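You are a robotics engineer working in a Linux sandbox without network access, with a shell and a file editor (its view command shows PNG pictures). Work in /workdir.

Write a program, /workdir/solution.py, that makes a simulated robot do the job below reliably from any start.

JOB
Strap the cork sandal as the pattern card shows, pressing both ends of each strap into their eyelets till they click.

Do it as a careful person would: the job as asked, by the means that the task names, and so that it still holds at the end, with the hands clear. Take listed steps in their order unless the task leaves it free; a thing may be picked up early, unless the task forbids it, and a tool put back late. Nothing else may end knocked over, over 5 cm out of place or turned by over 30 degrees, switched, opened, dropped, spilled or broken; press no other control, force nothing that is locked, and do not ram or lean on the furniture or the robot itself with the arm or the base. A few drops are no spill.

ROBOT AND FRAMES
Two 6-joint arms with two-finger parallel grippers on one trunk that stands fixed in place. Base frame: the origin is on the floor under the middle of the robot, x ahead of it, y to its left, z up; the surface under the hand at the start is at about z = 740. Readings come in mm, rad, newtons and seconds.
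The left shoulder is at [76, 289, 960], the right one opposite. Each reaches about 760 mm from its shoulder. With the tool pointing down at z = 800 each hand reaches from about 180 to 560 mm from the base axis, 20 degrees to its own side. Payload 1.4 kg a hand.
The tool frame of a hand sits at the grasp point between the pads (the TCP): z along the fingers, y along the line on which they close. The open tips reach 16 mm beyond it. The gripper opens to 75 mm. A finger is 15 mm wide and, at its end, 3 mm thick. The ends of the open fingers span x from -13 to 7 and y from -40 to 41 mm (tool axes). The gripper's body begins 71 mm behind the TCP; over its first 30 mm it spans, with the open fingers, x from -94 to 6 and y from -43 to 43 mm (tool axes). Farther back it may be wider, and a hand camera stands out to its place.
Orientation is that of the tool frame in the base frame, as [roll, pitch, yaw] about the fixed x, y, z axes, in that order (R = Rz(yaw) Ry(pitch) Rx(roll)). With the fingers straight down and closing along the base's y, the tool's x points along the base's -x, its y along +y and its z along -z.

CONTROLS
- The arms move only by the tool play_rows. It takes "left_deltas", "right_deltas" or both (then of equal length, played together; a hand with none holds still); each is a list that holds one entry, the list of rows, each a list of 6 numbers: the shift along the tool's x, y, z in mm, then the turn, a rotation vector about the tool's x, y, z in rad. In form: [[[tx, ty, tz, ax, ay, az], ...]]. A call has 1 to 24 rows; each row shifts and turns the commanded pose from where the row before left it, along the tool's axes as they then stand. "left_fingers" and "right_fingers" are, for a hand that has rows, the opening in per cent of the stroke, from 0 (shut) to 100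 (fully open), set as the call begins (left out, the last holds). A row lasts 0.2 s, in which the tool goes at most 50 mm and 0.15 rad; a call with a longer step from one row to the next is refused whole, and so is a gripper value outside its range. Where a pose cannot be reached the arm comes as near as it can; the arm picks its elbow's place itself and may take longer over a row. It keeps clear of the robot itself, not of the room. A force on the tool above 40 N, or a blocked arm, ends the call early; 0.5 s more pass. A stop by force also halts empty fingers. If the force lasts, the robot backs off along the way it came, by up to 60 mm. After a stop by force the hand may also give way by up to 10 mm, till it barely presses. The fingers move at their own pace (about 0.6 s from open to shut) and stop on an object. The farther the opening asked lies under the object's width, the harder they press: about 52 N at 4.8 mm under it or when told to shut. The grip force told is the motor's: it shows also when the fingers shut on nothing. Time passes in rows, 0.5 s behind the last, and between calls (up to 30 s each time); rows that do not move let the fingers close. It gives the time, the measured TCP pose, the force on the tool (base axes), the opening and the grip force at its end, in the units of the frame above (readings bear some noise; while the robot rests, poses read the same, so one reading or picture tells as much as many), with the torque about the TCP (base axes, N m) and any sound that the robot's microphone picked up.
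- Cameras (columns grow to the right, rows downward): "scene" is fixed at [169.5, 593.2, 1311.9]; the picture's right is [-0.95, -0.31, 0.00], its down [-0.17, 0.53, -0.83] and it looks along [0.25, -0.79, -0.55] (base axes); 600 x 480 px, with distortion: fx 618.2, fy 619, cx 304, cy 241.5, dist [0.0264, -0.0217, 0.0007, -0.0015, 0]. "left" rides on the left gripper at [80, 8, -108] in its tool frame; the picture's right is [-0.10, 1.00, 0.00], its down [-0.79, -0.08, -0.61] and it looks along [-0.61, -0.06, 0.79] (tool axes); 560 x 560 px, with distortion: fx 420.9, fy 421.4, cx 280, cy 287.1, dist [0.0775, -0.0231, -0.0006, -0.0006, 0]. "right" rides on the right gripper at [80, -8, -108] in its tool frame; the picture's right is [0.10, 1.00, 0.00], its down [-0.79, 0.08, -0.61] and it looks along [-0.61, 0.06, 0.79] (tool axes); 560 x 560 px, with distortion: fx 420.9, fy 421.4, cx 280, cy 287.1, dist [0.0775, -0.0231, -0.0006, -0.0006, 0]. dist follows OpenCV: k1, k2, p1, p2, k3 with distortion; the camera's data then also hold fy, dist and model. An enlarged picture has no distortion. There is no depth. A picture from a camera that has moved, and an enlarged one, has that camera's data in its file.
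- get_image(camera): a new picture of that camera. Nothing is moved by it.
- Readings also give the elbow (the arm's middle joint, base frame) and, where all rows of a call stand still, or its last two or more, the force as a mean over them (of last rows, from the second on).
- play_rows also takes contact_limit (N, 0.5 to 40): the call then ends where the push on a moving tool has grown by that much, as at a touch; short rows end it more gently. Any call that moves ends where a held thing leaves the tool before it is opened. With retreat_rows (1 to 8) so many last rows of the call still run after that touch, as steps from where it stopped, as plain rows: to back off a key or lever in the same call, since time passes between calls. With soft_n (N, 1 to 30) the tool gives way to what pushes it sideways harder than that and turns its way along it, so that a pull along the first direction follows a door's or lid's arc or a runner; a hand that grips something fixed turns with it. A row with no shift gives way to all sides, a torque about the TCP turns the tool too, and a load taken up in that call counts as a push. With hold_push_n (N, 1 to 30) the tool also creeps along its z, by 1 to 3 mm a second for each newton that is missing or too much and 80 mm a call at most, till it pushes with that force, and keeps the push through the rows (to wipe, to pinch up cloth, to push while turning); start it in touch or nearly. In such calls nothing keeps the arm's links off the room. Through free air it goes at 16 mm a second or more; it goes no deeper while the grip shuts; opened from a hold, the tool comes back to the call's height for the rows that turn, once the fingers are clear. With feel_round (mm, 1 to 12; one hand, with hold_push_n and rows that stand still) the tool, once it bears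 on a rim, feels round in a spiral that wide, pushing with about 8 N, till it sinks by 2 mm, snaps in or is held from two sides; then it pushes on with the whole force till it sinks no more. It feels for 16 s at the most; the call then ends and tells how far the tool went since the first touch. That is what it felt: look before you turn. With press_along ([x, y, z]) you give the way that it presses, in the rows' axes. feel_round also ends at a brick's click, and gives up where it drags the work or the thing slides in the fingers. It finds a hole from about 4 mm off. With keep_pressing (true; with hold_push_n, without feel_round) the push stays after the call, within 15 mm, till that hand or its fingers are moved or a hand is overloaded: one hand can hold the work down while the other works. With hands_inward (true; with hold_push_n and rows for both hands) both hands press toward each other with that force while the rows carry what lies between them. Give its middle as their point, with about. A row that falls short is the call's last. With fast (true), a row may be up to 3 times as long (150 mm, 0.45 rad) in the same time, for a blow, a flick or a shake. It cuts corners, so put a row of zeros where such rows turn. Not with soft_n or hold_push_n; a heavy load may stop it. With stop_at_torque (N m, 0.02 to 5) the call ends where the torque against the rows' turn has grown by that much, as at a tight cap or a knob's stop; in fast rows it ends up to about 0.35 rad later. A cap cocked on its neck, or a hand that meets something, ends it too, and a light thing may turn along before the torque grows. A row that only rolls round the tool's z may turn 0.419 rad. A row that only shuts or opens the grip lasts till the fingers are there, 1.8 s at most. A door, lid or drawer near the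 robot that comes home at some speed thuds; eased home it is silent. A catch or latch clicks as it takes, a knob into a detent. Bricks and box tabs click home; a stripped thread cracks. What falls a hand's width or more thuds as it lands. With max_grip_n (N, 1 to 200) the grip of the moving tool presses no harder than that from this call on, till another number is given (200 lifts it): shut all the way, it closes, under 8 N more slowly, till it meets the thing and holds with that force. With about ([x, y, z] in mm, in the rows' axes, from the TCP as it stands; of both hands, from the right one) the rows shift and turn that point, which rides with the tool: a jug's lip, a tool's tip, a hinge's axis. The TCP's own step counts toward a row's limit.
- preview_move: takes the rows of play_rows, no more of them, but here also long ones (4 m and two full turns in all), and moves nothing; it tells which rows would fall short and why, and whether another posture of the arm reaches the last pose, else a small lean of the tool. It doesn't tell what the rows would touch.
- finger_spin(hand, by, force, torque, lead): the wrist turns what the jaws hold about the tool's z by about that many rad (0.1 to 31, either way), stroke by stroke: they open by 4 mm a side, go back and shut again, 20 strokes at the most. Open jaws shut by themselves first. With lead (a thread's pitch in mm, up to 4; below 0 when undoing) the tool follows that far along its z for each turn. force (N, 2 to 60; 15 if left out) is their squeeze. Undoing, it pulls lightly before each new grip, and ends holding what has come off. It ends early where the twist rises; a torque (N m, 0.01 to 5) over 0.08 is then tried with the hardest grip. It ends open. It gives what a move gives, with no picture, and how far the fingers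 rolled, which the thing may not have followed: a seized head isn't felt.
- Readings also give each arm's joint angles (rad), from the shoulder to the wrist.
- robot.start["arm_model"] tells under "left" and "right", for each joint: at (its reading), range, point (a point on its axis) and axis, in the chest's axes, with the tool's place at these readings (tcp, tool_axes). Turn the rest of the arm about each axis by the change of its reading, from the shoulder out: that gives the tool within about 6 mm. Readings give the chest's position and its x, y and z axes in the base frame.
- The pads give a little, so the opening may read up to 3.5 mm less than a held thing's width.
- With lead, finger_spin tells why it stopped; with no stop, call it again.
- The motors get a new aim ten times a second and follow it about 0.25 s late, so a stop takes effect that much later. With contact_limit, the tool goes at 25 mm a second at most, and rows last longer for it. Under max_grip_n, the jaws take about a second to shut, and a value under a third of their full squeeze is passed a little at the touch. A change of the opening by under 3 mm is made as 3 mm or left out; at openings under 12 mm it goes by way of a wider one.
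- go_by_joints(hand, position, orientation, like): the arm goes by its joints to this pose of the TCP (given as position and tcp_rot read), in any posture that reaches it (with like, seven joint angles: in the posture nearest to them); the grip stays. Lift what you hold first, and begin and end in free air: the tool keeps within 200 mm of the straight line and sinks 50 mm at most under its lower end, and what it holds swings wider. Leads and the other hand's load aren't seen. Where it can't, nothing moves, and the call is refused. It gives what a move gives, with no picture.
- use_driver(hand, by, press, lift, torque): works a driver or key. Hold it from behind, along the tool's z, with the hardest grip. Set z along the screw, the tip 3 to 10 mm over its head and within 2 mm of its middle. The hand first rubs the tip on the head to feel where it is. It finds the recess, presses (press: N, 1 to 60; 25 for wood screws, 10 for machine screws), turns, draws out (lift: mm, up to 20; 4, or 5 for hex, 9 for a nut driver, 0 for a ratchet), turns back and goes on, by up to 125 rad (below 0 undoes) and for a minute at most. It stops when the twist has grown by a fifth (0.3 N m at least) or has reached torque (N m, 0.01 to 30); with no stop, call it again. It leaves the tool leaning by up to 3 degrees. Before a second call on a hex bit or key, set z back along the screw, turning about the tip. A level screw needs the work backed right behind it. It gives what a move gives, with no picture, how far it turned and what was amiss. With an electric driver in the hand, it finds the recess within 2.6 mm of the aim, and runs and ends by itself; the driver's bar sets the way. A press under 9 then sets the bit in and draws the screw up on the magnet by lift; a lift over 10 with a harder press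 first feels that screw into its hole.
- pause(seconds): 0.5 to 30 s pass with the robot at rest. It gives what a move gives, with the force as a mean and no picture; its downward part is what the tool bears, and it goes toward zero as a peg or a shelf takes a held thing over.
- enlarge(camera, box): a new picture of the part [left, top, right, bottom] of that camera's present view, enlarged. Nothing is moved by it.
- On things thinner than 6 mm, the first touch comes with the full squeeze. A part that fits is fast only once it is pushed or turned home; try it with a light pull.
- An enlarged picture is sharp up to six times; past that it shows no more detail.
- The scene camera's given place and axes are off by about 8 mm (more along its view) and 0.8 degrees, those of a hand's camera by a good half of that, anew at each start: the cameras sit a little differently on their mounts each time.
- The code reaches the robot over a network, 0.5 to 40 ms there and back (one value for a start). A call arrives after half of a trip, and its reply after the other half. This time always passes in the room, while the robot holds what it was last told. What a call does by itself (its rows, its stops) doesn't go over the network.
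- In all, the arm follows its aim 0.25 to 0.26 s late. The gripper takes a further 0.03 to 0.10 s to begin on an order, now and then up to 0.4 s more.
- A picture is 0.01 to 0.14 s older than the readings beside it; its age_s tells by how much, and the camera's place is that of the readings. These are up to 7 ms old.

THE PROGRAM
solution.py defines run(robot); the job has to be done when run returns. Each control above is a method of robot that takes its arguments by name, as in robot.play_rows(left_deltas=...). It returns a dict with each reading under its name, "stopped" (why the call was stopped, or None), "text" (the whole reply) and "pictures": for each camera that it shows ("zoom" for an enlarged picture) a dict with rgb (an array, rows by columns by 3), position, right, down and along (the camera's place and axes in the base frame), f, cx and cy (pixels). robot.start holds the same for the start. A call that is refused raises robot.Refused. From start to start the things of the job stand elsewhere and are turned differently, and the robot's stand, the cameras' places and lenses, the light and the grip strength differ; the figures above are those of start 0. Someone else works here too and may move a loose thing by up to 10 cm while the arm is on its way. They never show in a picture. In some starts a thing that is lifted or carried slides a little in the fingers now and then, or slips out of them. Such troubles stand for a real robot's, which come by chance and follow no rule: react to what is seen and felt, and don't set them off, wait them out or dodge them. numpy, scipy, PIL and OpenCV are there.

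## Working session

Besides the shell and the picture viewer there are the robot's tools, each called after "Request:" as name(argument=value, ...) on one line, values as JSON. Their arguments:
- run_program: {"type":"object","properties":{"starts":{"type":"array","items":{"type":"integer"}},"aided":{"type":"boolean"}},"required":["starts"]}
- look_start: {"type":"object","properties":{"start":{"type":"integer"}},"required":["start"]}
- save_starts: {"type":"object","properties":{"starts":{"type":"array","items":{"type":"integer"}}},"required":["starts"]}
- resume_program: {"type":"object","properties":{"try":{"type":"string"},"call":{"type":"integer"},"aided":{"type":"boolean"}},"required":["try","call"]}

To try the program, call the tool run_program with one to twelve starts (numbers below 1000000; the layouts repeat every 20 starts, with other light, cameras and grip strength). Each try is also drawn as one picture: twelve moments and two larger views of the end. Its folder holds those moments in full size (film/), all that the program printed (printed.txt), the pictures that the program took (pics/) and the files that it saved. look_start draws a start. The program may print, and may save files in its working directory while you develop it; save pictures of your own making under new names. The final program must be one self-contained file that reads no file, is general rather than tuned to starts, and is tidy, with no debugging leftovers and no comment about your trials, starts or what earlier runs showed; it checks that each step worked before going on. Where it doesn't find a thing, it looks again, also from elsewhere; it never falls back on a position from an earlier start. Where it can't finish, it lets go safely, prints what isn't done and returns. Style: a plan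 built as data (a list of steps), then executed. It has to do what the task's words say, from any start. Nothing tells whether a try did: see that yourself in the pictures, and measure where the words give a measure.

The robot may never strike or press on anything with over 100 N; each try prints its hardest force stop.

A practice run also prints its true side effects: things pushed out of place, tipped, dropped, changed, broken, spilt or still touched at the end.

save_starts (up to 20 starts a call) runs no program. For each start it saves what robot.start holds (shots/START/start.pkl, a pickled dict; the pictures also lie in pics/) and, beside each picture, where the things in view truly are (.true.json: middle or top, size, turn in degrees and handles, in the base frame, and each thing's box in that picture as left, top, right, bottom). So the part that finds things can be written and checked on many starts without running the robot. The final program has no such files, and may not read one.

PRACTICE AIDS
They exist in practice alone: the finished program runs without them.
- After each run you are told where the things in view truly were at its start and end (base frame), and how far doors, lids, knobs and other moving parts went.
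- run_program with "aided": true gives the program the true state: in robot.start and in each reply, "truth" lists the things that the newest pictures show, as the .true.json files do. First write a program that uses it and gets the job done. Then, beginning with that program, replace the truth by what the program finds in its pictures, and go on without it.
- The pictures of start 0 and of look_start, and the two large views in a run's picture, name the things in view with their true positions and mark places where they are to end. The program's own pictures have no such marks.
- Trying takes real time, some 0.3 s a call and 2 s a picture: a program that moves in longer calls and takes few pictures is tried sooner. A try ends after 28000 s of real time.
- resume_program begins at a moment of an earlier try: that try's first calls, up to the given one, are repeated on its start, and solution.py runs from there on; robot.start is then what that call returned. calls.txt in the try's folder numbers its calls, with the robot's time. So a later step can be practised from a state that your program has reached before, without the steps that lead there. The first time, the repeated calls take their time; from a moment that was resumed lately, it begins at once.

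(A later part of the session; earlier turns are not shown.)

```bash
cd /workdir; cat dev/src/c_see.py dev/src/d_rig.py
```

```text
def brass(rgb):
    """How yellow a colour is: about 0.75 on brass, 0.3 on cork and 0 on the table, the straps and the fingers."""
    return np.maximum(rgb[..., :2].min(axis=-1) - rgb[..., 2], 0) / (rgb[..., 1] + 10)


def find_fingertip(view, tip):
    """The pixel of a finger's inner tip corner, seen against the cork, or None."""
    scale, (column, row) = view.scale(tip), view.project(tip)
    smooth = cv2.GaussianBlur(view.rgb, (0, 0), 1.5)
    warmth = (smooth[..., 0] - smooth[..., 2]) / (smooth[..., 0] + smooth[..., 2] + 20)
    behind = np.median(warmth[:max(int(row - 6 * scale), 10)])
    finger = np.percentile(warmth[int(row + 6 * scale):], 5)
    grey = cv2.morphologyEx(np.uint8(warmth < 0.6 * behind + 0.4 * finger), cv2.MORPH_OPEN, np.ones((5, 5)))
    _, labels = cv2.connectedComponents(grey)
    if behind - finger < 0.05 or not labels[-1].any():
        return None
    mask = labels == np.bincount(labels[-1][labels[-1] > 0]).argmax()
    top = mask.any(axis=1).argmax()
    if abs(top - row) > 8 * scale:
        return None
    near, far = (np.flatnonzero(mask[int(top + depth * scale)]) for depth in (1.0, 4.0))
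    inner = near[0] if tip[1] > 0 else near[-1]
    if abs(inner - column) > 10 * scale or not 1.5 < len(near) / scale < 4.5 or len(far) / scale > 7.5:
        return None
    return np.array([inner, top], float)


def find_ring(view, place, reach, hides):
    """Where an empty eyelet near a place seems to lie, or None: glare changes its colours, but not its circles."""
    if not view.shows(place):
        return None
    pitch, half = 0.2, 42
    span = np.arange(-half - int(reach / pitch), half + int(reach / pitch) + 1) * pitch
    points = np.stack(np.broadcast_arrays(place[0] + span[:, None], place[1] + span, RING_TOP), axis=-1)
    image, known = view.plan(place[0] + span, place[1] + span, RING_TOP)
    if hides:
        known &= cv2.resize(np.float32(hides(view, points[::5, ::5])), known.shape) < 0.1
    band = np.digitize(np.hypot(*np.mgrid[-half:half + 1, -half:half + 1]) * pitch, RING_BANDS)
    bands = [np.float32(band == index) for index in range(len(RING_BANDS))]

    def summed(values, stencil):
        return cv2.matchTemplate(np.float32(values * known), stencil, cv2.TM_CCORR)

    counts, match = np.array([summed(1, stencil) + 1 for stencil in bands]), 0
    for values, noise in (brass(image), 0.02), (image[..., 1], 2.0), (image[..., 2], 2.0):
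        values = values - values.mean()
        sums = np.array([summed(values, stencil) for stencil in bands])
        flat = sums.sum(axis=0) ** 2 / counts.sum(axis=0)
        whole = summed(values ** 2, sum(bands)) - flat + noise ** 2 * counts.sum(axis=0)
        match += ((sums ** 2 / counts).sum(axis=0) - flat) / whole / 3
    match *= counts.sum(axis=0) > 0.6 * sum(bands).sum()
    row, column = np.unravel_index(match.argmax(), match.shape)
    if match[row, column] < 0.38 or match[max(row - 1, 0):row + 2, max(column - 1, 0):column + 2].astype(bool).sum() < 9:
        return None
    return points[row + half, column + half]


def register(view, names, reach, doubt, hides=None):
    """Corrects a view's pose by the empty eyelets in it; doubt is how far it may be off (mm, rad).

    Gives the number of eyelets that fit and the covariance of the pose.
    """
    given, pivot = view.frame, pose(position=[0, 0, np.linalg.norm(view.frame[:3, 3])])
    spread, count, covariance = np.repeat(doubt, 3), 0, None
    for reach in (reach, 2):
        found = [(EYELETS[name], find_ring(view, EYELETS[name], reach, hides)) for name in names]
        found = [(place + RING_TOP * UP, view.project(seen), view.scale(seen)) for place, seen in found
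                 if seen is not None]
        if not found:
            view.frame = given
            return 0, None
        places, pixels, scales = (np.array(column) for column in zip(*found))

        def gaps(frame):
            return (view.project(places, frame) - pixels) / np.maximum(0.12 * scales, 0.25)[:, None]

        def misfit(x):
            return np.r_[gaps(given @ pivot @ twist(x * spread) @ inverse(pivot)).ravel(), x]

        x = least_squares(misfit, np.zeros(6), loss="soft_l1", f_scale=2).x
        view.frame = given @ pivot @ twist(x * spread) @ inverse(pivot)
        count = np.sum(np.linalg.norm(gaps(view.frame), axis=1) < 4)
        slopes = np.array([(gaps(view.frame @ twist(1e-4 * e)) - gaps(view.frame)).ravel() * 1e4 for e in np.eye(6)])
        covariance = np.linalg.inv(slopes @ slopes.T + 1e-6 * np.eye(6))
    return count, covariance


def brass_spots(view):
    """The middles of the brass patches in a picture."""
    mask = np.uint8(brass(cv2.GaussianBlur(view.rgb, (0, 0), 1.0)) > 0.5)
    _, _, stats, middles = cv2.connectedComponentsWithStats(cv2.morphologyEx(mask, cv2.MORPH_CLOSE, np.ones((3, 3))))
    return middles[(stats[:, cv2.CC_STAT_AREA] > 20) & (stats[:, cv2.CC_STAT_AREA] < 4000)]


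def crossings(first, second):
    """The places at which the rays to brass patches in two views meet."""
    spots = brass_spots(first), brass_spots(second)
    if min(len(part) for part in spots) == 0:
        return []
    places, a, b = [], first.frame[:3, 3], second.frame[:3, 3]
    for u, v in itertools.product(first.rays(spots[0]), second.rays(spots[1])):
        s, t = np.linalg.lstsq(np.c_[u, -v], b - a, rcond=None)[0]
        if min(s, t) > 60 and np.linalg.norm(a + s * u - b - t * v) < 7:
            places.append((a + s * u + b + t * v) / 2)
    return places


def search_end(views, place, lying=False):
    """The pose near a place in which an end covers the brass in the views best, and the worst view's score."""
    inside = [(z, 0) for z in (-11, -7, -3, 1, 5, 7, 9, 11)] + [(z, r) for z in (-8, -3, 1.5) for r in (-4.3, 4.3)]
    outside = [(16, 0), (-16, 0)] + [(z, side * r) for side in (1, -1)
                                     for z, r in ((-14, 6), (-8, 8), (-3, 8), (2, 8), (5.5, 4.6), (9, 4.3), (12, 4.3))]
    lengthwise, sideways = np.array(inside + outside).T[:, :, None]
    signs = np.r_[np.full(len(inside), 1 / len(inside)), np.full(len(outside), -1 / len(outside))]
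    images = [np.clip(cv2.GaussianBlur(brass(view.rgb), (0, 0), 0.5 * view.scale(place)) * 2.5 - 0.6, 0, 1)
              for view in views]
    free = np.array([1, 1, 0 if lying else 1])
    random = np.random.default_rng(0)
    middles, axes = np.tile(place, (30, 1)), random.normal(size=(30, 3)) * free
    for shift, swing in ((3, 3), (2, 0.4), (1.2, 0.25), (0.7, 0.15), (0.4, 0.08)):
        middles = np.repeat(middles, 40, axis=0) + shift * random.normal(size=(1200, 3)) * free
        axes = unit(np.repeat(axes, 40, axis=0) + swing * random.normal(size=(1200, 3)) * free)
        scores = []
        for view, image in zip(views, images):
            across = unit(np.cross(axes, middles - view.frame[:3, 3]))
            points = middles[:, None] + lengthwise * axes[:, None] + sideways * across[:, None]
            scores.append(np.nan_to_num(sample(image, view.project(points))) @ signs)
        best = np.argsort(-np.sum(scores, axis=0))[:30]
        middles, axes, score = middles[best], axes[best], np.min(scores, axis=0)[best[0]]
    return pointing(axes[0], middles[0]), score


def strap_colour(views, end):
    """The colour of the cord that leaves an end."""
    def colour(lengths, radii):
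        points = apply(end, [(r * np.cos(a), r * np.sin(a), z) for z in lengths for r in radii for a in (0, 2, 4)])
        seen = np.vstack([np.stack([sample(view.rgb[..., c], view.project(points)) for c in range(3)], axis=-1)
                          for view in views])
        return np.median(np.nan_to_num(seen), axis=0) + 5

    (red, green, _), metal = colour(range(-22, -15), [1.0]), colour(range(-8, 2), [2.0, 4.0])
    if red > 1.6 * green:
        return "red"
    if green > 1.35 * red:
        return "green"
    return "white" if green > metal[1] else "black"


END_PARTS = [np.array([(r * np.cos(a), r * np.sin(a), z) for z, r in part for a in np.arange(48) * np.pi / 24])
             for part in (PIN, BARREL)]


def silhouette(view, end):
    """Points of an end (in its frame) along its outline in a view, and the outline's normals there."""
    hulls = [part[cv2.convexHull(np.float32(view.project(apply(end, part))), returnPoints=False)[:, 0]]
             for part in END_PARTS]
    scale, points, normals = view.scale(end[:3, 3]), [], []
    for hull, other in zip(hulls, hulls[::-1]):
        loop = np.vstack([hull, hull[:1]])
        run = np.r_[0, np.cumsum(np.linalg.norm(np.diff(view.project(apply(end, loop)), axis=0), axis=1))]
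        spaced = np.stack([np.interp(np.arange(0, run[-1], 0.7 * scale), run, c) for c in loop.T], axis=1)
        pixels, border = view.project(apply(end, spaced)), np.float32(view.project(apply(end, other)))
        normal = unit(np.roll(pixels, -1, axis=0) - np.roll(pixels, 1, axis=0)) @ [[0, 1], [-1, 0]]
        normal *= np.sign(np.sum(normal * (pixels - pixels.mean(axis=0)), axis=1))[:, None]
        outer = np.array([cv2.pointPolygonTest(border, tuple(pixel), True) < -0.6 * scale for pixel in pixels])
        points.append(spaced[outer])
        normals.append(normal[outer])
    return np.vstack(points), np.vstack(normals)


def fit_end(views, guess, doubts, prior, hides=None, reaches=(2.5, 1.6, 1.0, 0.8)):
    """Fits an end to its outline in the views. Gives its pose and, for each view, the length of outline that fits.

    doubts: by how many mm each view may be off; prior(end): further residuals; hides(view, points): which
    points of the outline can't be seen.
    """
    def moved(x):
        return guess @ twist(np.r_[x[:5], 0])

    def slid(x, index):
        return views[index].frame @ pose(position=np.r_[x[5 + 2 * index:7 + 2 * index] * doubts[index], 0])

    scales = [view.scale(guess[:3, 3]) for view in views]
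    images = [cv2.GaussianBlur(brass(view.rgb), (0, 0), max(0.6, 0.1 * scale)) for view, scale in zip(views, scales)]
    x = np.zeros(5 + 2 * len(views))
    for reach in reaches:
        edges = []
        for index, (view, image, scale) in enumerate(zip(views, images, scales)):
            points, normals = silhouette(view, moved(x))
            pixels = view.project(apply(moved(x), points), slid(x, index))
            offsets = np.arange(-1, 1.001, 0.1 / reach) * max(reach * scale, 2.5)
            profiles = sample(image, pixels[:, None] + normals[:, None] * offsets[:, None])
            place, strength = strongest_drop(profiles, offsets)
            seen = (strength * max(0.6 * scale, 2.5) > 0.15) & (np.nan_to_num(profiles).max(axis=1) > 0.45)
            if hides:
                seen &= ~hides(view, apply(moved(x), points))
            edges.append((points[seen], normals[seen], (pixels + normals * place[:, None])[seen]))

        def gaps(x):
            return [np.sum((view.project(apply(moved(x), points), slid(x, index)) - edge) * normals, axis=1) / scale
                    for index, (view, scale, (points, normals, edge)) in enumerate(zip(views, scales, edges))]

        def misfit(x):
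            gap, soft = np.concatenate(gaps(x)), reach / 4
            return np.r_[np.sign(gap) * np.sqrt(np.log1p((gap / soft) ** 2)) * soft / 0.3, x[5:], prior(moved(x))]

        x = least_squares(misfit, x, x_scale=np.r_[1, 1, 1, 0.1, 0.1, np.ones(len(x) - 5)], ftol=1e-4).x
    return moved(x), [0.7 * np.sum(np.abs(gap) < max(0.3, 0.7 / scale)) for gap, scale in zip(gaps(x), scales)]


# ------------------------------------------------------------------------------------------------- robot

STROKE = 75.0
TIP = np.array([7.0, 0.0, 16.0])    # midway between the fingertips' corners on the camera's side, in tool axes
HAND_BOXES = np.array([[[-94, -60, -110], [7, 60, -71]], [[-45, -45, -260], [45, 45, -110]],
                       [[7, -22, -138], [108, 22, -100]]], float)    # the gripper's body, the wrist and the camera


def hand_points(gap):
    """Points on the outside of a hand whose fingers are gap apart, in tool axes; the fingertips come first."""
    fingers = [(x, side * (gap / 2 + thickness), z) for x, z, thickness in
               ((7, 16, 2), (-2, 16, 2), (-12, 6, 4), (7, -5, 8), (7, -30, 13), (-35, -25, 13), (-65, -50, 18))
               for side in (1, -1)]
    boxes = [point for low, high in HAND_BOXES for point in itertools.product(*np.linspace(low, high, 3).T)]
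    return np.array(fingers + boxes)


def box_gap(points, low, high):
    """About how far points lie outside a box (below 0: inside)."""
    return np.maximum(low - points, points - high).max(axis=-1)


def hand_gap(points, gap):
    """About how far points (in tool axes) lie outside a hand whose fingers are gap apart."""
    x, y, z = points[..., 0], np.abs(points[..., 1]) - gap / 2, points[..., 2]
    fingers = np.maximum.reduce([x - 7, z - 16, -71 - z, -y, y - 3 - 0.25 * (16 - z), 0.73 * (z - 16) - 0.69 * (x + 2)])
    return np.minimum.reduce([fingers] + [box_gap(points, *box) for box in HAND_BOXES])


def end_gap(points):
    """About how far points (in an end's frame) lie outside it and the first bit of its cord."""
    radius, z = np.hypot(points[..., 0], points[..., 1]), points[..., 2]
    return np.minimum(np.maximum(radius - 6, np.abs(z + 5) - 8), np.maximum(radius - 2.5, np.abs(z + 15) - 28))


def sight_lines(points, eye):
    """Samples of the lines from points to a camera, closer together near the points."""
    way = eye - points
    length = np.linalg.norm(way, axis=-1, keepdims=True)
    steps = np.minimum(np.geomspace(1, 250, 28)[:, None], length[..., None, :] - 45)
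    return points[..., None, :] + steps * (way / length)[..., None, :]


def clearance(tool, gap=STROKE, card=145):
    """How far a hand keeps from table, jig, sole and card; but for the fingertips, 8 mm count as none."""
    points = apply(tool, hand_points(gap))
    x, _, z = points.T
    gaps = np.minimum.reduce([z - TABLE, (card - x) * 0.91 + (z - TABLE) * 0.42,
                              box_gap(points, [-145, -55, -99], [145, 55, -12]),
                              box_gap(points, [-125, -46, -99], [125, 46, 0])])
    return min(gaps[:8].min(), gaps[8:].min() - 8)


def given_frame(picture):
    """A camera's pose in the base frame as the robot tells it."""
    axes = np.array([picture["right"], picture["down"], picture["along"]], float).T
    return pose(Rotation.from_matrix(axes).as_matrix(), picture["position"])


class Arm:
    """An arm and its camera, with a model of how their true poses differ from what the motors read."""

    # Joint offsets (rad), sag of the joints (rad for each m of lever), the camera's mount, the sole's place.
    SPREAD = np.r_[[0.04] * 6, [0.02, 0.02, 0.02, 0.05, 0.05], [5] * 3, [0.008] * 3, 25, 25, 8, 0.01, 0.01, 0.05]

    def __init__(self, rig, side):
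        self.rig, self.side = rig, side
        self.sign = 1 if side == "left" else -1
        self.chain = Chain(rig.reading, side)
        self.lens = rig.reading["pictures"][side]
        self.mount = inverse(self.read_pose()) @ given_frame(self.lens)
        self.base = np.eye(4)
        self.errors = np.zeros(len(self.SPREAD))
        self.sole_sights, self.tip_sights = [], []
        self.held = None    # the pose, in the tool's frame, of the strap end between the fingers

    def read(self, name):
        return self.rig.reading[f"{self.side}_{name}"]

    def gap(self):
        return self.read("grip_width")

    def read_pose(self):
        return pose(Rotation.from_euler("xyz", self.read("tcp_rot")).as_matrix(), self.read("position"))

    def joints(self):
        q = self.chain.solve(self.read_pose())
        return np.delete(self.read("joint angles"), 2) if q is None else q

    def slack(self, q, errors):
        """How far each joint truly stands from its reading."""
        tool, points, axes = self.chain.forward(q)
        levers = np.sum(axes * np.cross(UP, apply(tool, [-20, 0, -110]) - points), axis=1) / 1000
        elbow = axes[1] @ np.cross(UP, points[2] - points[1]) / 1000
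        return errors[:6] + np.r_[0, errors[6] * elbow + errors[7] * levers[1], errors[8:11] * levers[2:5], 0]

    def tool(self, q=None, errors=None):
        q, errors = self.joints() if q is None else q, self.errors if errors is None else errors
        return twist(errors[17:]) @ self.base @ self.chain.forward(q + self.slack(q, errors))[0]

    def eye(self, errors=None):
        """The camera's pose in the tool's frame."""
        return self.mount @ twist((self.errors if errors is None else errors)[11:17])

    def solve(self, target):
        q = self.chain.solve(inverse(twist(self.errors[17:]) @ self.base) @ target)
        return None if q is None else q - self.slack(q, self.errors)

    def margin(self, target):
        return self.chain.margin(self.solve(target))

    def learn(self):
        """Fits the error model to all sights of the sole and of the fingertips."""
        def misfit(errors):
            eye = self.eye(errors)
            parts = [weight @ difference(seen, self.tool(q, errors) @ eye) for q, seen, weight in self.sole_sights]
            parts += [(view.project(point, eye) - pixel) / view.scale(point) / 0.1
                      for view, point, pixel in self.tip_sights]
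            return np.concatenate(parts + [errors / self.SPREAD])

        self.errors = least_squares(misfit, self.errors, x_scale=self.SPREAD, loss="soft_l1", f_scale=3,
                                    ftol=1e-4).x

    def view(self):
        picture = self.rig.robot.get_image(camera=self.side)["pictures"][self.side]
        return View(picture, self.tool() @ self.eye())

    def zoom(self, point, radius):
        """An enlarged view of all that lies within a radius of a point."""
        wide = View(self.lens, self.tool() @ self.eye())
        size = np.array(wide.rgb.shape[1::-1])
        half = np.clip(radius * wide.scale(point), 47, size.min() / 2)
        middle = np.clip(wide.project(point), half, size - half)
        box = [int(v) for v in np.r_[middle - half, middle + half]]
        return View(self.rig.robot.enlarge(camera=self.side, box=box)["pictures"]["zoom"], wide.frame)

    def move(self, target, **options):
        self.rig.move({self: target}, **options)

    def fingers(self, opening, rest=4):
        """Sets the opening (mm) and gives the one that is reached."""
        self.rig.play({self: np.zeros((rest, 6))}, {self: opening})
        return self.gap()


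class Rig:
    """The robot and its latest readings."""

    def __init__(self, robot):
        self.robot, self.reading = robot, robot.start
        self.arms = self.left, self.right = Arm(self, "left"), Arm(self, "right")
        self.filled = {}    # the colour in each eyelet that is done
        self.snaps = 0

    def other(self, arm):
        return self.left if arm is self.right else self.right

    def empty_eyelets(self):
        return [name for name in EYELETS if name not in self.filled]

    def cords(self):
        """Points along the straps that stand on the sole."""
        points = [EYELETS[name] + height * UP for name in self.filled for height in (5, 15, 25)]
        for colour, *names in PATTERN:
            if all(name in self.filled for name in names):
                a, b = (EYELETS[name] for name in names)
                half = np.linalg.norm(b - a) / 2
                height = np.sqrt(2 * ((STRAP_LENGTH[colour] - 26) / np.pi) ** 2 - half ** 2)
                points += [(a + b) / 2 + (b - a) / 2 * np.cos(t) + (16 + height * np.sin(t)) * UP
                           for t in np.linspace(0, np.pi, 15)]
        return np.reshape(points, (-1, 3))

    def play(self, rows, openings=None):
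        for first in range(0, len(next(iter(rows.values()))), 24):
            order = {f"{arm.side}_deltas": [part[first:first + 24].tolist()] for arm, part in rows.items()}
            order.update({f"{arm.side}_fingers": 100 * gap / STROKE for arm, gap in (openings or {}).items()})
            self.reading = self.robot.play_rows(**order)
            self.snaps += any(line.startswith("heard") and "snap" in line for line in self.reading["text"].splitlines())
            if self.reading["stopped"]:
                raise Trouble(self.reading["stopped"])

    def move(self, targets, openings=None, step=35.0, within=4.0, tries=2):
        """Brings tools to their targets together, and corrects what the soft joints leave."""
        for _ in range(tries):
            goals = {arm: arm.solve(target) for arm, target in targets.items()}
            if min(arm.chain.margin(goal) for arm, goal in goals.items()) < 0:
                raise Trouble("a pose is out of reach")
            for count in itertools.count(1):
                rows = {arm: rows_along(arm.chain, arm.joints(), goal, count) for arm, goal in goals.items()}
                if all(np.linalg.norm(part.reshape(-1, 2, 3) / [[step], [0.12]], axis=2).max() <= 1
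                       for part in rows.values()):
                    break
            self.play(rows, openings)
            left = [difference(arm.tool(), target) for arm, target in targets.items()]
            miss = max(np.linalg.norm(d[:3]) + 30 * np.linalg.norm(d[3:]) for d in left)
            if miss < within:
                break
        if miss > 12:
            raise Trouble("a hand fell short of its pose")


def rows_along(chain, start, goal, count):
    """Rows from one posture to another: in a straight line where the tool turns little, else joint by joint."""
    first = chain.forward(start)[0]
    whole = difference(first, chain.forward(goal)[0])
    shares = np.linspace(0, 1, count + 1)
    if np.linalg.norm(whole[3:]) < 0.35:
        way = [first @ twist(share * whole) for share in shares]
    else:
        way = [chain.forward(start + share * (goal - start))[0] for share in shares]
    return np.array([difference(a, b) for a, b in zip(way, way[1:])])
```

```bash
cd /workdir; cat dev/src/e_cal.py dev/src/f_take.py dev/src/dbg.py dev/src/x1.py dev/off.py
```

```text
# ------------------------------------------------------------------------------------ moving and looking

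def room(arm, tool, gap=None, other_tool=None):
    """How far a hand keeps from the other hand and from the straps that stand on the sole."""
    other, gap = arm.rig.other(arm), arm.gap() if gap is None else gap
    other_tool = other.tool() if other_tool is None else other_tool
    obstacles = np.vstack([apply(other_tool, hand_points(other.gap())), arm.rig.cords()])
    return min(hand_gap(apply(inverse(tool), obstacles), gap).min(),
               hand_gap(apply(inverse(other_tool) @ tool, hand_points(gap)), other.gap()).min())


def sight_room(arm, eye, target):
    """How far the line from an arm's camera to a target keeps from the other hand and from standing straps."""
    other = arm.rig.other(arm)
    line = target + np.arange(25, np.linalg.norm(eye - target), 8)[:, None] * unit(eye - target)
    cords = np.linalg.norm(line[:, None] - arm.rig.cords(), axis=-1).min(initial=np.inf)
    return min(cords - 8, hand_gap(apply(inverse(other.tool()), line), other.gap()).min())


def base_pose(arm, rotation, position):
    return twist(arm.errors[17:]) @ arm.base @ pose(rotation, position)


def rest_pose(arm):
    """Out of the other hand's way and high above everything on the table."""
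    return base_pose(arm, facing(0, -10), [290, 340 * arm.sign, TABLE_IN_BASE + 220])


def travel(arm, target, **options):
    """Takes a hand to a pose, by a higher way or by way of its rest pose if the direct one isn't clear."""
    def clear(stops):
        postures = [arm.joints()] + [arm.solve(stop) for stop in stops]
        if min(arm.chain.margin(q) for q in postures[1:]) < 0.01:
            return False
        tools = [arm.tool(a + share * (b - a)) for a, b in zip(postures, postures[1:]) for share in np.arange(8) / 8]
        ends = arm.tool(), target
        return (min(clearance(tool, arm.gap()) for tool in tools) > min(15, *(clearance(e, arm.gap()) - 3 for e in ends))
                and min(room(arm, tool) for tool in tools) > min(15, *(room(arm, e) - 3 for e in ends)))

    ways = [[target]] + [[shifted(tool, max(height - tool[2, 3], 0) * UP) for tool in (arm.tool(), target)] + [target]
                         for height in (60, 110, 150)]
    ways += [[way[0], rest_pose(arm)] + way[1:] for way in ways[1:]]
    *stops, _ = next((way for way in ways if clear(way)), [rest_pose(arm), target])
    for stop in stops:
        if np.abs(difference(arm.tool(), stop)).max() > 0.1:
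            arm.move(stop, tries=1)
    arm.move(target, **options)


def retire(arm):
    travel(arm, rest_pose(arm), tries=1)


def viewpoints(arm, ray, target, distances):
    """All safe tool poses from which a ray of the camera (in its axes) meets the target."""
    tools = []
    for heading, tilt, roll, distance in itertools.product(range(-105, 106, 15), range(-45, 31, 15),
                                                           (-20, 0, 20), distances):
        tool = placing(facing(heading, tilt, roll), apply(arm.eye(), distance * unit(np.array(ray, float))), target)
        across = -arm.sign * apply(inverse(arm.base), apply(tool, [0, 0, -200]))[1]
        if across < 90 and arm.margin(tool) > 0.12 and clearance(tool) > 25 and room(arm, tool) > 30:
            tools.append(tool)
    return tools


def look_from(arm, target, direction, distance, avoid=()):
    """Takes the camera to where it looks at a target as nearly in a direction as it can, but in none to avoid."""
    def cost(tool):
        eye = (tool @ arm.eye())[:3, 3]
        return (degrees_between(target - eye, direction) + 3 * max(12 - sight_room(arm, eye, target), 0)
                + 6 * np.abs(arm.solve(tool) - arm.joints()).max() + abs(np.linalg.norm(target - eye) - distance) / 10
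                + sum(4 * max(25 - degrees_between(target - eye, seen), 0) for seen in avoid))

    tools = viewpoints(arm, (0, -0.2, 1), target, (distance, distance + 60))
    if not tools:
        raise Trouble(f"the {arm.side} camera has no place to look from")
    travel(arm, min(tools, key=cost), tries=1)
    return target - (arm.tool() @ arm.eye())[:3, 3]


def slanting(heading, dip):
    """The direction with this heading that goes down by the dip."""
    return level(heading) * np.cos(np.radians(dip)) - UP * np.sin(np.radians(dip))


# ------------------------------------------------------------------------------------------- calibration

def locate_sole(rig):
    """Finds the sole roughly, with any camera and from several places, and makes its frame the arms' frame."""
    middle = pose(position=[-400, 0, TABLE - TABLE_IN_BASE])
    pictures = rig.reading["pictures"]
    for heading in (None, 25, 50):
        if heading:
            rig.move({arm: base_pose(arm, facing(-arm.sign * heading, 0), [300, 200 * arm.sign, TABLE_IN_BASE + 250])
                      for arm in rig.arms})
            pictures = {name: rig.robot.get_image(camera=name)["pictures"][name] for name in pictures}
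        for name in ("scene", "left", "right"):
            view = View(pictures[name], middle @ given_frame(pictures[name]))
            frame, share = fit_sole(view, search_sole(view, 260, range(-45, 46, 3)))
            sole = view.frame @ inverse(frame)
            if share > 0.45 and sole[2, 2] > 0.98 and abs(sole[2, 3]) < 50:
                sole = pose(turn(np.radians(heading_of(sole[:3, 0])) * UP), sole[:3, 3] * [1, 1, 0])
                rig.left.base = rig.right.base = inverse(sole) @ middle
                rig.move({arm: rest_pose(arm) for arm in rig.arms}, tries=1)
                return
    raise Trouble("the sole was not found")


def sight_sole(arm, view, reach):
    """Adds a view of the sole's eyelets to what the arm knows, if enough of them show near where they should."""
    expected = view.frame
    if reach:
        view.frame, _ = fit_sole(view, search_sole(view, reach, range(-9, 10, 3)))
    count, covariance = register(view, arm.rig.empty_eyelets(), 8, (10, 0.08))
    if count >= 5 and np.linalg.norm(difference(view.frame, expected)[3:]) < 0.2:
        pivot = np.eye(6)
        pivot[:3, 3:] = np.cross(np.eye(3), [0, 0, 150])
        looseness = pivot @ np.diag(np.r_[[0.5] * 3, [0.002] * 3] ** 2) @ pivot.T
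        arm.sole_sights.append((arm.joints(), view.frame, np.linalg.inv(np.linalg.cholesky(covariance + looseness))))
        arm.learn()


def calibrate(arm):
    """Looks at the sole from postures as unlike as can be, and at each fingertip against the cork."""
    postures = [arm.solve(tool) for tool in viewpoints(arm, (0, -0.25, 1), np.zeros(3), (210, 260))
                if (tool @ arm.eye())[2, 3] > 100]
    if not postures:
        raise Trouble("the sole is out of reach")
    chosen = [min(postures, key=lambda q: np.linalg.norm(q - arm.joints()))]
    for _ in range(13):
        chosen.append(max(postures, key=lambda q: min(np.linalg.norm((q - c) * [2, 2, 1, 1, 1.5, 0.6]) for c in chosen)))
    for batch in chosen[:8], chosen[8:11], chosen[11:]:
        while batch and len(arm.sole_sights) < 8:
            batch.sort(key=lambda q: np.abs(q - arm.joints()).max())
            travel(arm, arm.tool(batch.pop(0)), tries=1)
            sight_sole(arm, arm.view(), 60 if len(arm.sole_sights) < 4 else 0)
    if len(arm.sole_sights) < 5:
        raise Trouble(f"the {arm.side} camera saw too little of the sole")
    for side in (1, -1):
        tip = TIP + [0, side * arm.gap() / 2, 0]
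        tools = viewpoints(arm, apply(inverse(arm.eye()), tip), np.array([50.0, 0, 0]), (220, 250))
        tools.sort(key=lambda tool: np.abs(arm.solve(tool) - arm.joints()).max() - (tool @ arm.eye())[2, 3] / 150)
        for tool in tools[::8][:4]:
            travel(arm, tool, tries=1)
            view = arm.zoom(apply(arm.tool(), tip), 15)
            view.frame = arm.eye()
            pixel = find_fingertip(view, tip)
            if pixel is not None:
                arm.tip_sights.append((view, tip, pixel))
                break
        else:
            raise Trouble(f"a fingertip of the {arm.side} hand was not seen")
    arm.learn()
    retire(arm)


# ------------------------------------------------------------------------------------------ taking an end

PAD_POINT = np.array([3.3, 0.0, 12.3])    # where a held barrel's axis crosses the pads, in tool axes
PAD_SETBACK = 7.3                         # and how far behind the end's middle that is
OPENING = 26.0
LYING = TABLE + 6


def hold(slant):
    """An end's pose in the tool's frame, with the pin turned from the fingers by the slant, away from the camera."""
    rotation = turn([0, -np.radians(slant), 0])
    return pose(rotation, PAD_POINT + PAD_SETBACK * rotation[:, 2])


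def slant_of(held):
    return np.degrees(np.arctan2(-held[0, 2], held[2, 2]))


def upright(held, heading, place):
    """The tool pose with this heading that holds an end pin down, with its middle at a place."""
    roll = np.degrees(np.arcsin(held[1, 2]))
    rotation = facing(heading, 0, roll) @ turn([0, np.radians(slant_of(held)), 0])
    return placing(rotation, held[:3, 3], place)


def tool_heading(tool):
    return heading_of(np.cross(tool[:3, 1], UP))


def easy_heading(arm, held):
    """The heading that keeps a hand with an upright end on its own side of the sole."""
    return arm.sign * (75 if slant_of(held) > 0 else -50)


def unease(arm, *tools):
    """A cost that grows as poses come near the limits of the arm."""
    margin = min(arm.margin(tool) for tool in tools)
    return 300 * max(0.3 - margin, 0) + 1000 * (margin < 0.04)


def find_ends(rig, views, colour, near):
    """The loose ends of a strap that show in both of two views, at places of which near(place) approves."""
    ends = []
    for place in crossings(*views):
        if place[2] < TABLE or not near(place) or min(np.linalg.norm(place - e - 3 * UP) for e in EYELETS.values()) < 10:
            continue
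        lying = place[2] < LYING + 5
        end, score = search_end(views, np.r_[place[:2], LYING] if lying else place, lying)
        if score > 0.35 and strap_colour(views, end) == colour:
            end, _ = refit(views, end, [1.0, 1.0])
            ends.append(end)
    return ends


def refit(views, guess, doubts):
    """Fits a loose end anew; one that lies on the table stays level."""
    lying = guess[2, 3] < LYING + 4

    def prior(end):
        return np.r_[(end[:3, 3] - guess[:3, 3]) / 4, (end[:3, 2] - guess[:3, 2]) / 0.2,
                     lying * end[2, 2] / 0.02, lying * (end[2, 3] - LYING) / 1.0]

    end, lengths = fit_end(views, guess, doubts, prior, reaches=(4, 2.5, 1.5, 0.9))
    return pointing(end[:3, 2] * [1, 1, not lying], end[:3, 3]), lengths


def backed_off(tool, distance=40):
    return tool @ pose(position=[0, 0, -distance])


def grasps(arm, end, slants):
    """The ways in which a hand can take an end, as (cost, pose of the end in the tool's frame, spin about the pin)."""
    ways = []
    for slant, spin in itertools.product(slants, range(0, 360, 6)):
        held = hold(slant) @ pose(turn(np.radians(spin) * UP))
        tool = end @ inverse(held)
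        tools = tool, backed_off(tool)
        if min(clearance(t, OPENING, max(145, end[0, 3] + 25)) for t in tools) > -2.5:
            cost = unease(arm, *tools)
            if cost < 1000:
                cost += 5 * max(20 - min(room(arm, t, OPENING) for t in tools), 0)
                cost += 0.5 * abs((tool_heading(tool) - easy_heading(arm, held) + 180) % 360 - 180)
                ways.append((cost + 100 * abs(tool[2, 1]), held))
    return ways


def grip(arm, end, held, views):
    """Comes up to a loose end, looks again on the way, and shuts the fingers on its barrel."""
    def target():
        tool = end @ inverse(held)
        return shifted(tool, -0.7 * UP) if end[2, 3] < LYING + 4 else tool

    arm.fingers(OPENING, 1)
    ahead = backed_off(target())
    travel(arm, shifted(ahead, max(15 - ahead[2, 3], 0) * UP))
    for distance in (22, 0):
        if distance == 0:
            arm.move(backed_off(target(), 18), within=2)
        fitted, lengths = refit(views + [arm.zoom(end[:3, 3], 24)], end, [1.5] * len(views) + [0.1])
        if lengths[-1] < 18:
            raise Trouble("the strap's end is no longer where it was seen")
        swing = np.cross(end[:3, 2], fitted[:3, 2])
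        end = pose(turn(swing) @ end[:3, :3], fitted[:3, 3])
    arm.move(target(), step=6, within=1.5, tries=3)
    held = inverse(arm.tool()) @ end
    if not 8.5 < arm.fingers(0, 6) < 13:
        arm.fingers(OPENING)
        arm.move(backed_off(arm.tool()), tries=1)
        raise Trouble("the fingers missed the barrel")
    arm.held = pose(hold(slant_of(held))[:3, :3], held[:3, 3] * [1, 0, 1])


def pick_up(arm, colour):
    """Takes an end of a strap from the table."""
    rig = arm.rig
    for x, y in (90, 150), (-80, 150):
        target, views, seen = np.array([x, y * arm.sign, TABLE]), [], []
        for veer in (-50, 50):
            seen.append(look_from(arm, target, slanting(veer, 68), 330, seen))
            views.append(arm.view())
        ends = find_ends(rig, views, colour, lambda place: place[2] < 60)
        ways = [(cost, held, end) for end in ends for cost, held in grasps(arm, end, (45,))]
        if ways:
            _, held, end = min(ways, key=lambda way: way[0])
            grip(arm, end, held, views)
            arm.move(shifted(arm.tool(), 150 * UP), tries=1, step=20)
            return
    raise Trouble(f"no end of the {colour} strap was found within reach")


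def hanging_end(place, heading, colour):
    """Where the free end hangs when the other is held pin down at a place and the cord falls to a heading."""
    drop = STRAP_DROP[colour]
    return pointing(slanting(heading, 50 + 0.32 * drop), place + 100 * level(heading) - drop * UP)


def present(arm, colour):
    """Turns the held end pin down where the other hand can best take the free one; gives that end's likely pose."""
    taker, ways = arm.rig.other(arm), []
    for x, y, height, veer in itertools.product((-90, -60, -30, 0, 30), (20, 50, 80), (55, 75), (-20, -10, 0, 10)):
        heading = easy_heading(arm, arm.held) + arm.sign * veer
        place = np.array([x, arm.sign * y, height + STRAP_DROP[colour]])
        tool, free = upright(arm.held, heading, place), hanging_end(place, heading + 180, colour)
        cost = unease(arm, tool) + abs(veer) / 2 + abs(x + 30) / 5 + abs(y - 50) / 5 + abs(height - 75) / 2
        cost += 3 * max(55 - np.linalg.norm(arm.rig.cords() - free[:3, 3], axis=1).min(initial=99), 0)
        ways.append((cost, heading, tool, free))
    ways = [(cost + min([way[0] for way in grasps(taker, free, (-40,))], default=1000), heading, tool, free)
            for cost, heading, tool, free in sorted(ways, key=lambda way: way[0])[:25]]
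    _, heading, tool, free = min(ways, key=lambda way: way[0])
    turned = facing(heading, -20)
    travel(arm, placing(turned, (0, 0, 0), np.r_[tool[:2, 3], max(tool[2, 3], 150)]), tries=1)
    arm.move(tool, step=20)
    return free


def take_over(arm, colour):
    """Takes the end that hangs from the other hand."""
    rig, views, seen = arm.rig, [], []
    free = present(rig.other(arm), colour)
    for veer in (-15, 15):
        seen.append(look_from(arm, free[:3, 3], slanting(-arm.sign * (40 + veer), 22), 240, seen))
        views.append(arm.view())
    held_end = apply(rig.other(arm).tool(), rig.other(arm).held[:3, 3])
    ends = find_ends(rig, views, colour, lambda place: 40 < np.linalg.norm(place - held_end) < STRAP_LENGTH[colour])
    ways = [(cost, held, end) for end in ends for cost, held in grasps(arm, end, (-40,))]
    if not ways:
        raise Trouble(f"the free end of the {colour} strap was not found within reach")
    _, held, end = min(ways, key=lambda way: way[0])
    grip(arm, end, held, views)


# ---- development wrapper
import pickle, time, traceback
np.set_printoptions(precision=2, suppress=True, linewidth=200)
LOG = []; DUMP = []
class Spy:
    def __init__(s, robot):
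        s.r = robot; s.start = robot.start; s.Refused = robot.Refused; s.n = 0; s.truth = robot.start.get('truth'); LOG.append(('start', {}, robot.start))
    def __getattr__(s, name):
        def call(**k):
            o = getattr(s.r, name)(**k); s.n += 1; LOG.append((name, k, o))
            if name in ('get_image', 'enlarge'): s.truth = o.get('truth')
            x = [l for l in o['text'].split('\n') if not l.startswith(('left', 'right', 'chest', 't:', 'truth', 'stops so'))]
            if x and name == 'play_rows': print('   [%d]' % s.n, x)
            return o
        return call
SPY = [None]
def plain(v):
    if isinstance(v, View): return dict(view=True, rgb=v.rgb.astype(np.uint8), frame=v.frame.copy(), focal=v.focal, centre=v.centre, dist=v.dist)
    if isinstance(v, (list, tuple)): return [plain(x) for x in v]
    if isinstance(v, Arm): return v.side
    if isinstance(v, Rig) or callable(v): return None
    if type(v).__name__ == 'End': return dict(end=True, **v.__dict__)
    return v.copy() if isinstance(v, np.ndarray) else v
def dumped(name):
    f = globals()[name]
    def g(*a, **k):
        rec = dict(name=name, args=plain(a), kw={x:plain(y) for x,y in k.items()}, n=SPY[0].n, truth=SPY[0].truth); DUMP.append(rec)
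        r = f(*a, **k); rec['out'] = plain(r); return r
    globals()[name] = g
def finish():
    slim = [(n, k, {a: b for a, b in o.items() if a != 'pictures' or n == 'start'}) for n, k, o in LOG]
    pickle.dump(slim, open('log.pkl', 'wb')); pickle.dump(DUMP, open('dump.pkl', 'wb'))
def STATE(rig):
    DUMP.append(dict(name='state',n=SPY[0].n,filled=dict(rig.filled),arms={a.side:dict(base=a.base,errors=a.errors.copy(),mount=a.mount,held=a.held,sole_sights=list(a.sole_sights)) for a in rig.arms}))
for n in ('find_fingertip','find_ends','refit','present','sight_sole'): dumped(n)
def tru(rig,colour):
    B=inverse(pose(position=[t['middle'] if 'middle' in t else t['centre'] for t in rig.robot.start['truth'] if t['name']=='cork sandal sole'][0])@pose(position=[0,0,12]))
    return [(apply(B,t['centre']),t.get('yaw'),t.get('tilt')) for t in rig.robot.truth if t['name']==colour+' strap end']
def run(robot):
    robot = SPY[0] = Spy(robot); rig = Rig(robot)
    try:
        locate_sole(rig); print(inverse(rig.left.base)[:3,3])
        for arm in rig.arms:
            calibrate(arm); print(arm.side, len(arm.sole_sights), arm.errors/arm.SPREAD, inverse(twist(arm.errors[17:])@arm.base)[:3,3], robot.n, rig.reading['t'], time.process_time())
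        STATE(rig)
        pick_up(rig.right,'red'); print('picked',rig.right.gap(),rig.right.held[:3,3],robot.n); STATE(rig)
        take_over(rig.left,'red'); print('taken',rig.left.gap(),rig.left.held[:3,3],slant_of(rig.left.held),robot.n); STATE(rig)
        for a in rig.arms:
            for b in rig.arms: b.zoom(apply(a.tool(),PAD_POINT),25)
    except Exception: traceback.print_exc()
    finish()
import pickle,sys,glob,json,time
exec(open('/workdir/dev/core.py').read())
np.set_printoptions(precision=2,suppress=True,linewidth=200)
def V(d):
    v=View.__new__(View); v.rgb=d['rgb'].astype(np.float32); v.frame=d['frame'].copy(); v.focal=d['focal']; v.centre=d['centre']; v.dist=d['dist']; return v
def load(run): return pickle.load(open(f'/workdir/runs/{run}/dump.pkl','rb'))
def log(run): return pickle.load(open(f'/workdir/runs/{run}/log.pkl','rb'))
def sheet(ims,cols=4,size=400,out='/workdir/view/m.png'):
    rows=(len(ims)+cols-1)//cols; W=np.zeros((rows*size,cols*size,3),np.uint8)
    for i,im in enumerate(ims):
        im=np.clip(im,0,255).astype(np.uint8)
        if im.ndim==2: im=np.dstack([im]*3)
        k=size/max(im.shape[:2]); im=cv2.resize(im,None,fx=k,fy=k,interpolation=cv2.INTER_AREA if k<1 else cv2.INTER_LINEAR)[:size,:size]
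        W[i//cols*size:i//cols*size+im.shape[0],i%cols*size:i%cols*size+im.shape[1]]=im
    cv2.imwrite(out,W[...,::-1])
def dots(im,px,col=(0,255,255),r=1):
    for p in np.reshape(px,(-1,2)):
        if np.isfinite(p).all(): cv2.circle(im,tuple(int(x) for x in np.rint(np.clip(p,-5000,5000)*16)),int(r*16),col,-1,cv2.LINE_AA,4)
    return im
def label(im,t,col=(255,0,255)): cv2.putText(im,t,(5,22),0,0.7,col,2); return im
def crop(v,p,r,size=400,img=None):
    c=v.project(p); s=v.scale(p); k=size/(2*r*s); M=np.array([[k,0,size/2-k*c[0]],[0,k,size/2-k*c[1]]])
    im=cv2.warpAffine(v.rgb if img is None else img,M,(size,size),flags=cv2.INTER_CUBIC); im=np.clip(im,0,255).astype(np.uint8)
    if im.ndim==2: im=np.dstack([im]*3)
    return im,(lambda px:(px-c)*k+size/2)
def overlay(v,end,r=18,img=None,gain=1):
    im,f=crop(v,end[:3,3],r,img=img); im=np.clip(im*float(gain),0,255).astype(np.uint8); return dots(im,f(v.project(apply(end,silhouette(v,end)[0]))),r=1)
def truths(d,run,colour=''):
    s=[t for _,_,o in log(run) for t in (o.get('truth') or []) if t['name']=='cork sandal sole'][0]; c=np.array(s['centre'])+[0,0,12]
    return [(t['name'][:5],np.array(t['centre'])-c,t.get('yaw'),t.get('tilt')) for t in d['truth'] if t['name'].endswith(colour+' strap end')]
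```

View /workdir/start0/pics/000_scene.png

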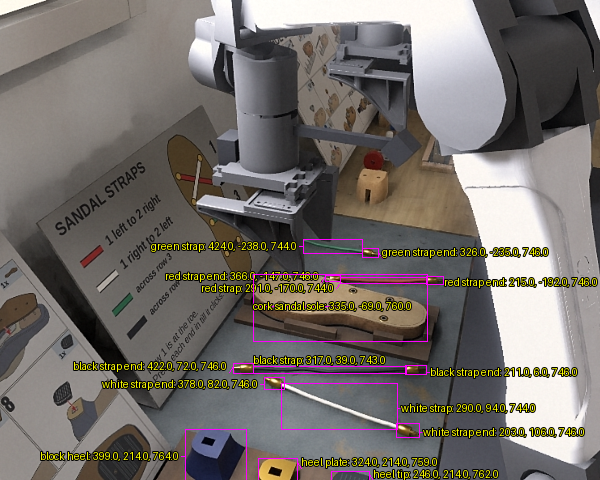

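```bash
cd /workdir; cat dev/p0.py; cat dev/t20.py dev/trk.py; ls runs; ls runs/019_start0 runs/019_start0/pics | head -60; cat start0/pics/000_scene.json | head -50
```

```text
def extra(o): return [l for l in o['text'].split('\n') if not l.startswith(('left','right','chest','t:','truth'))]
KJ=np.array([300,260,200,12,12,12.])
def jac(K,q):
    a,B,P,A=K.fk(q,True); return np.vstack([np.cross(A,a-P).T/1000,A.T])
def press(b,A,fmax=28,look=None):
    h=A.h; K=A.K; q0=A.q(); qc,_=K.ik(*b.cmd[h],q0); t0,T0=A.true(); F=np.array(b.last[h+'_force']); 
    for i,f in enumerate(list(np.arange(4,fmax,1.5))+[fmax]*3):
        q=A.q(); Jm=jac(K,q); dF=np.array([0,0,f])-F
        step=np.r_[-0.4*dF[:2],-np.clip(0.6*dF[2],0,3),0,0,0]
        qc=qc+Jm.T@step/KJ
        t,T=A.true(); e=np.r_[0,0,0,0.5*logR(T0@T.T)]; qc=qc+np.linalg.solve(Jm,e)
        o=b.go(h,*K.fk(qc),still=3); F=np.array(o.get(h+'_mean force',o[h+'_force']))
        t,T=A.true(); print(i,f,np.round(t-t0,1),np.round(np.degrees(logR(T@T0.T)),1),F,o[h+'_torque'],extra(o))
        if look and i%2: look()
        if o['stopped'] or 'click' in o['text']: break
    for k in (0.5,1): b.go(h,*K.fk(qc+(A.q()-qc)*k),still=1)
exec(open('dev/off.py').read())
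ims=[]
for run in ('019_start0','019_start9','019_start2'):
    D=load(run)
    for d in D:
        if d['name']=='find_ends':
            vs=[V(x) for x in d['args'][1]]; print(run,truths(d,run,'red'),'dirs',[v.frame[:3,3].round() for v in vs])
            for p in crossings(*vs): print('   cross',p)
            for e in d['out']: print('  end',e[:3,3],heading_of(e[:3,2]))
        if d['name']=='refit' and len(d['args'][0])==3:
            vs=[V(x) for x in d['args'][0]]; e,l=d['out']; print(d['args'][1][:3,3],e[:3,3],heading_of(e[:3,2]),l)
            ims+=[overlay(v,e) for v in vs]+[overlay(vs[2],e,img=brass(vs[2].rgb)*255)]
sheet(ims)
exec(open('/workdir/dev/off.py').read())
L=log(sys.argv[1]); last=L[0][2]
P=lambda o,h:pose(Rotation.from_euler('xyz',o[h+'_tcp_rot']).as_matrix(),o[h+'_position'])
cmd={h:P(last,h) for h in('left','right')}; C={h:Chain(last,h) for h in cmd}
short=len(sys.argv)==3
lo,hi=(int(sys.argv[2]),int(sys.argv[3])) if len(sys.argv)>3 else (0,9999)
for i,(n,k,o) in enumerate(L):
    if n!='play_rows': continue
    for h in('left','right'):
        if h+'_deltas' in k:
            for r in k[h+'_deltas'][0]: cmd[h]=cmd[h]@twist(np.array(r))
            d=difference(cmd[h],P(o,h)); big=np.linalg.norm(d[:3])>7
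            if lo<=i<=hi and (big or not short): print(i,h[0],len(k[h+'_deltas'][0]),o[h+'_position'],'err',(cmd[h][:3,:3]@d[:3]).round(1),np.degrees(d[3:]).round(1),np.delete(o[h+'_joint angles'],2),*(['cmd',C[h].solve(cmd[h]),'el',o[h+'_elbow'],'wr',apply(P(o,h),[0,0,-200]).round()] if short else [o[h+'_force'],o[h+'_grip_width']]),o['stopped'] or '')
            if big and short or o['stopped']: cmd[h]=P(o,h)
002_start0
003_start0
004_start0
005_start0
005_start5
006_start0
007_start0
008_start0
009_start0
010_start0
011_start0
012_start0
013_start0
013_start19
013_start2
013_start9
014_start0
015_start2
016_start9
017_start9
018_start0
018_start2
018_start9
019_start0
019_start2
019_start9
020_start21
020_start24
020_start30
runs/019_start0:
calls.txt
dump.pkl
film
film.png
log.pkl
pics
printed.txt
solution.py

runs/019_start0/pics:
000_left.json
000_left.png
000_right.json
000_right.png
000_scene.json
000_scene.png
004_left.json
004_left.png
007_left.json
007_left.png
009_left.json
009_left.png
012_left.json
012_left.png
015_left.json
015_left.png
017_left.json
017_left.png
020_left.json
020_left.png
022_left.json
022_left.png
024_zoom.json
024_zoom.png
027_zoom.json
027_zoom.png
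031_right.json
031_right.png
033_right.json
033_right.png
036_right.json
036_right.png
038_right.json
038_right.png
041_right.json
041_right.png
043_right.json
043_right.png
046_right.json
046_right.png
048_right.json
048_right.png
050_zoom.json
050_zoom.png
053_zoom.json
053_zoom.png
057_right.json
057_right.png
059_right.json
{"position": [169.5, 593.2, 1311.9], "right": [-0.9522, -0.3056, 0.0], "down": [-0.1685, 0.525, -0.8343], "along": [0.2549, -0.7944, -0.5514], "f": 618.2, "cx": 304.0, "cy": 241.5, "fy": 619.0, "dist": [0.0264, -0.0217, 0.0007, -0.0015, 0], "model": "radial", "age_s": 0.121}
```

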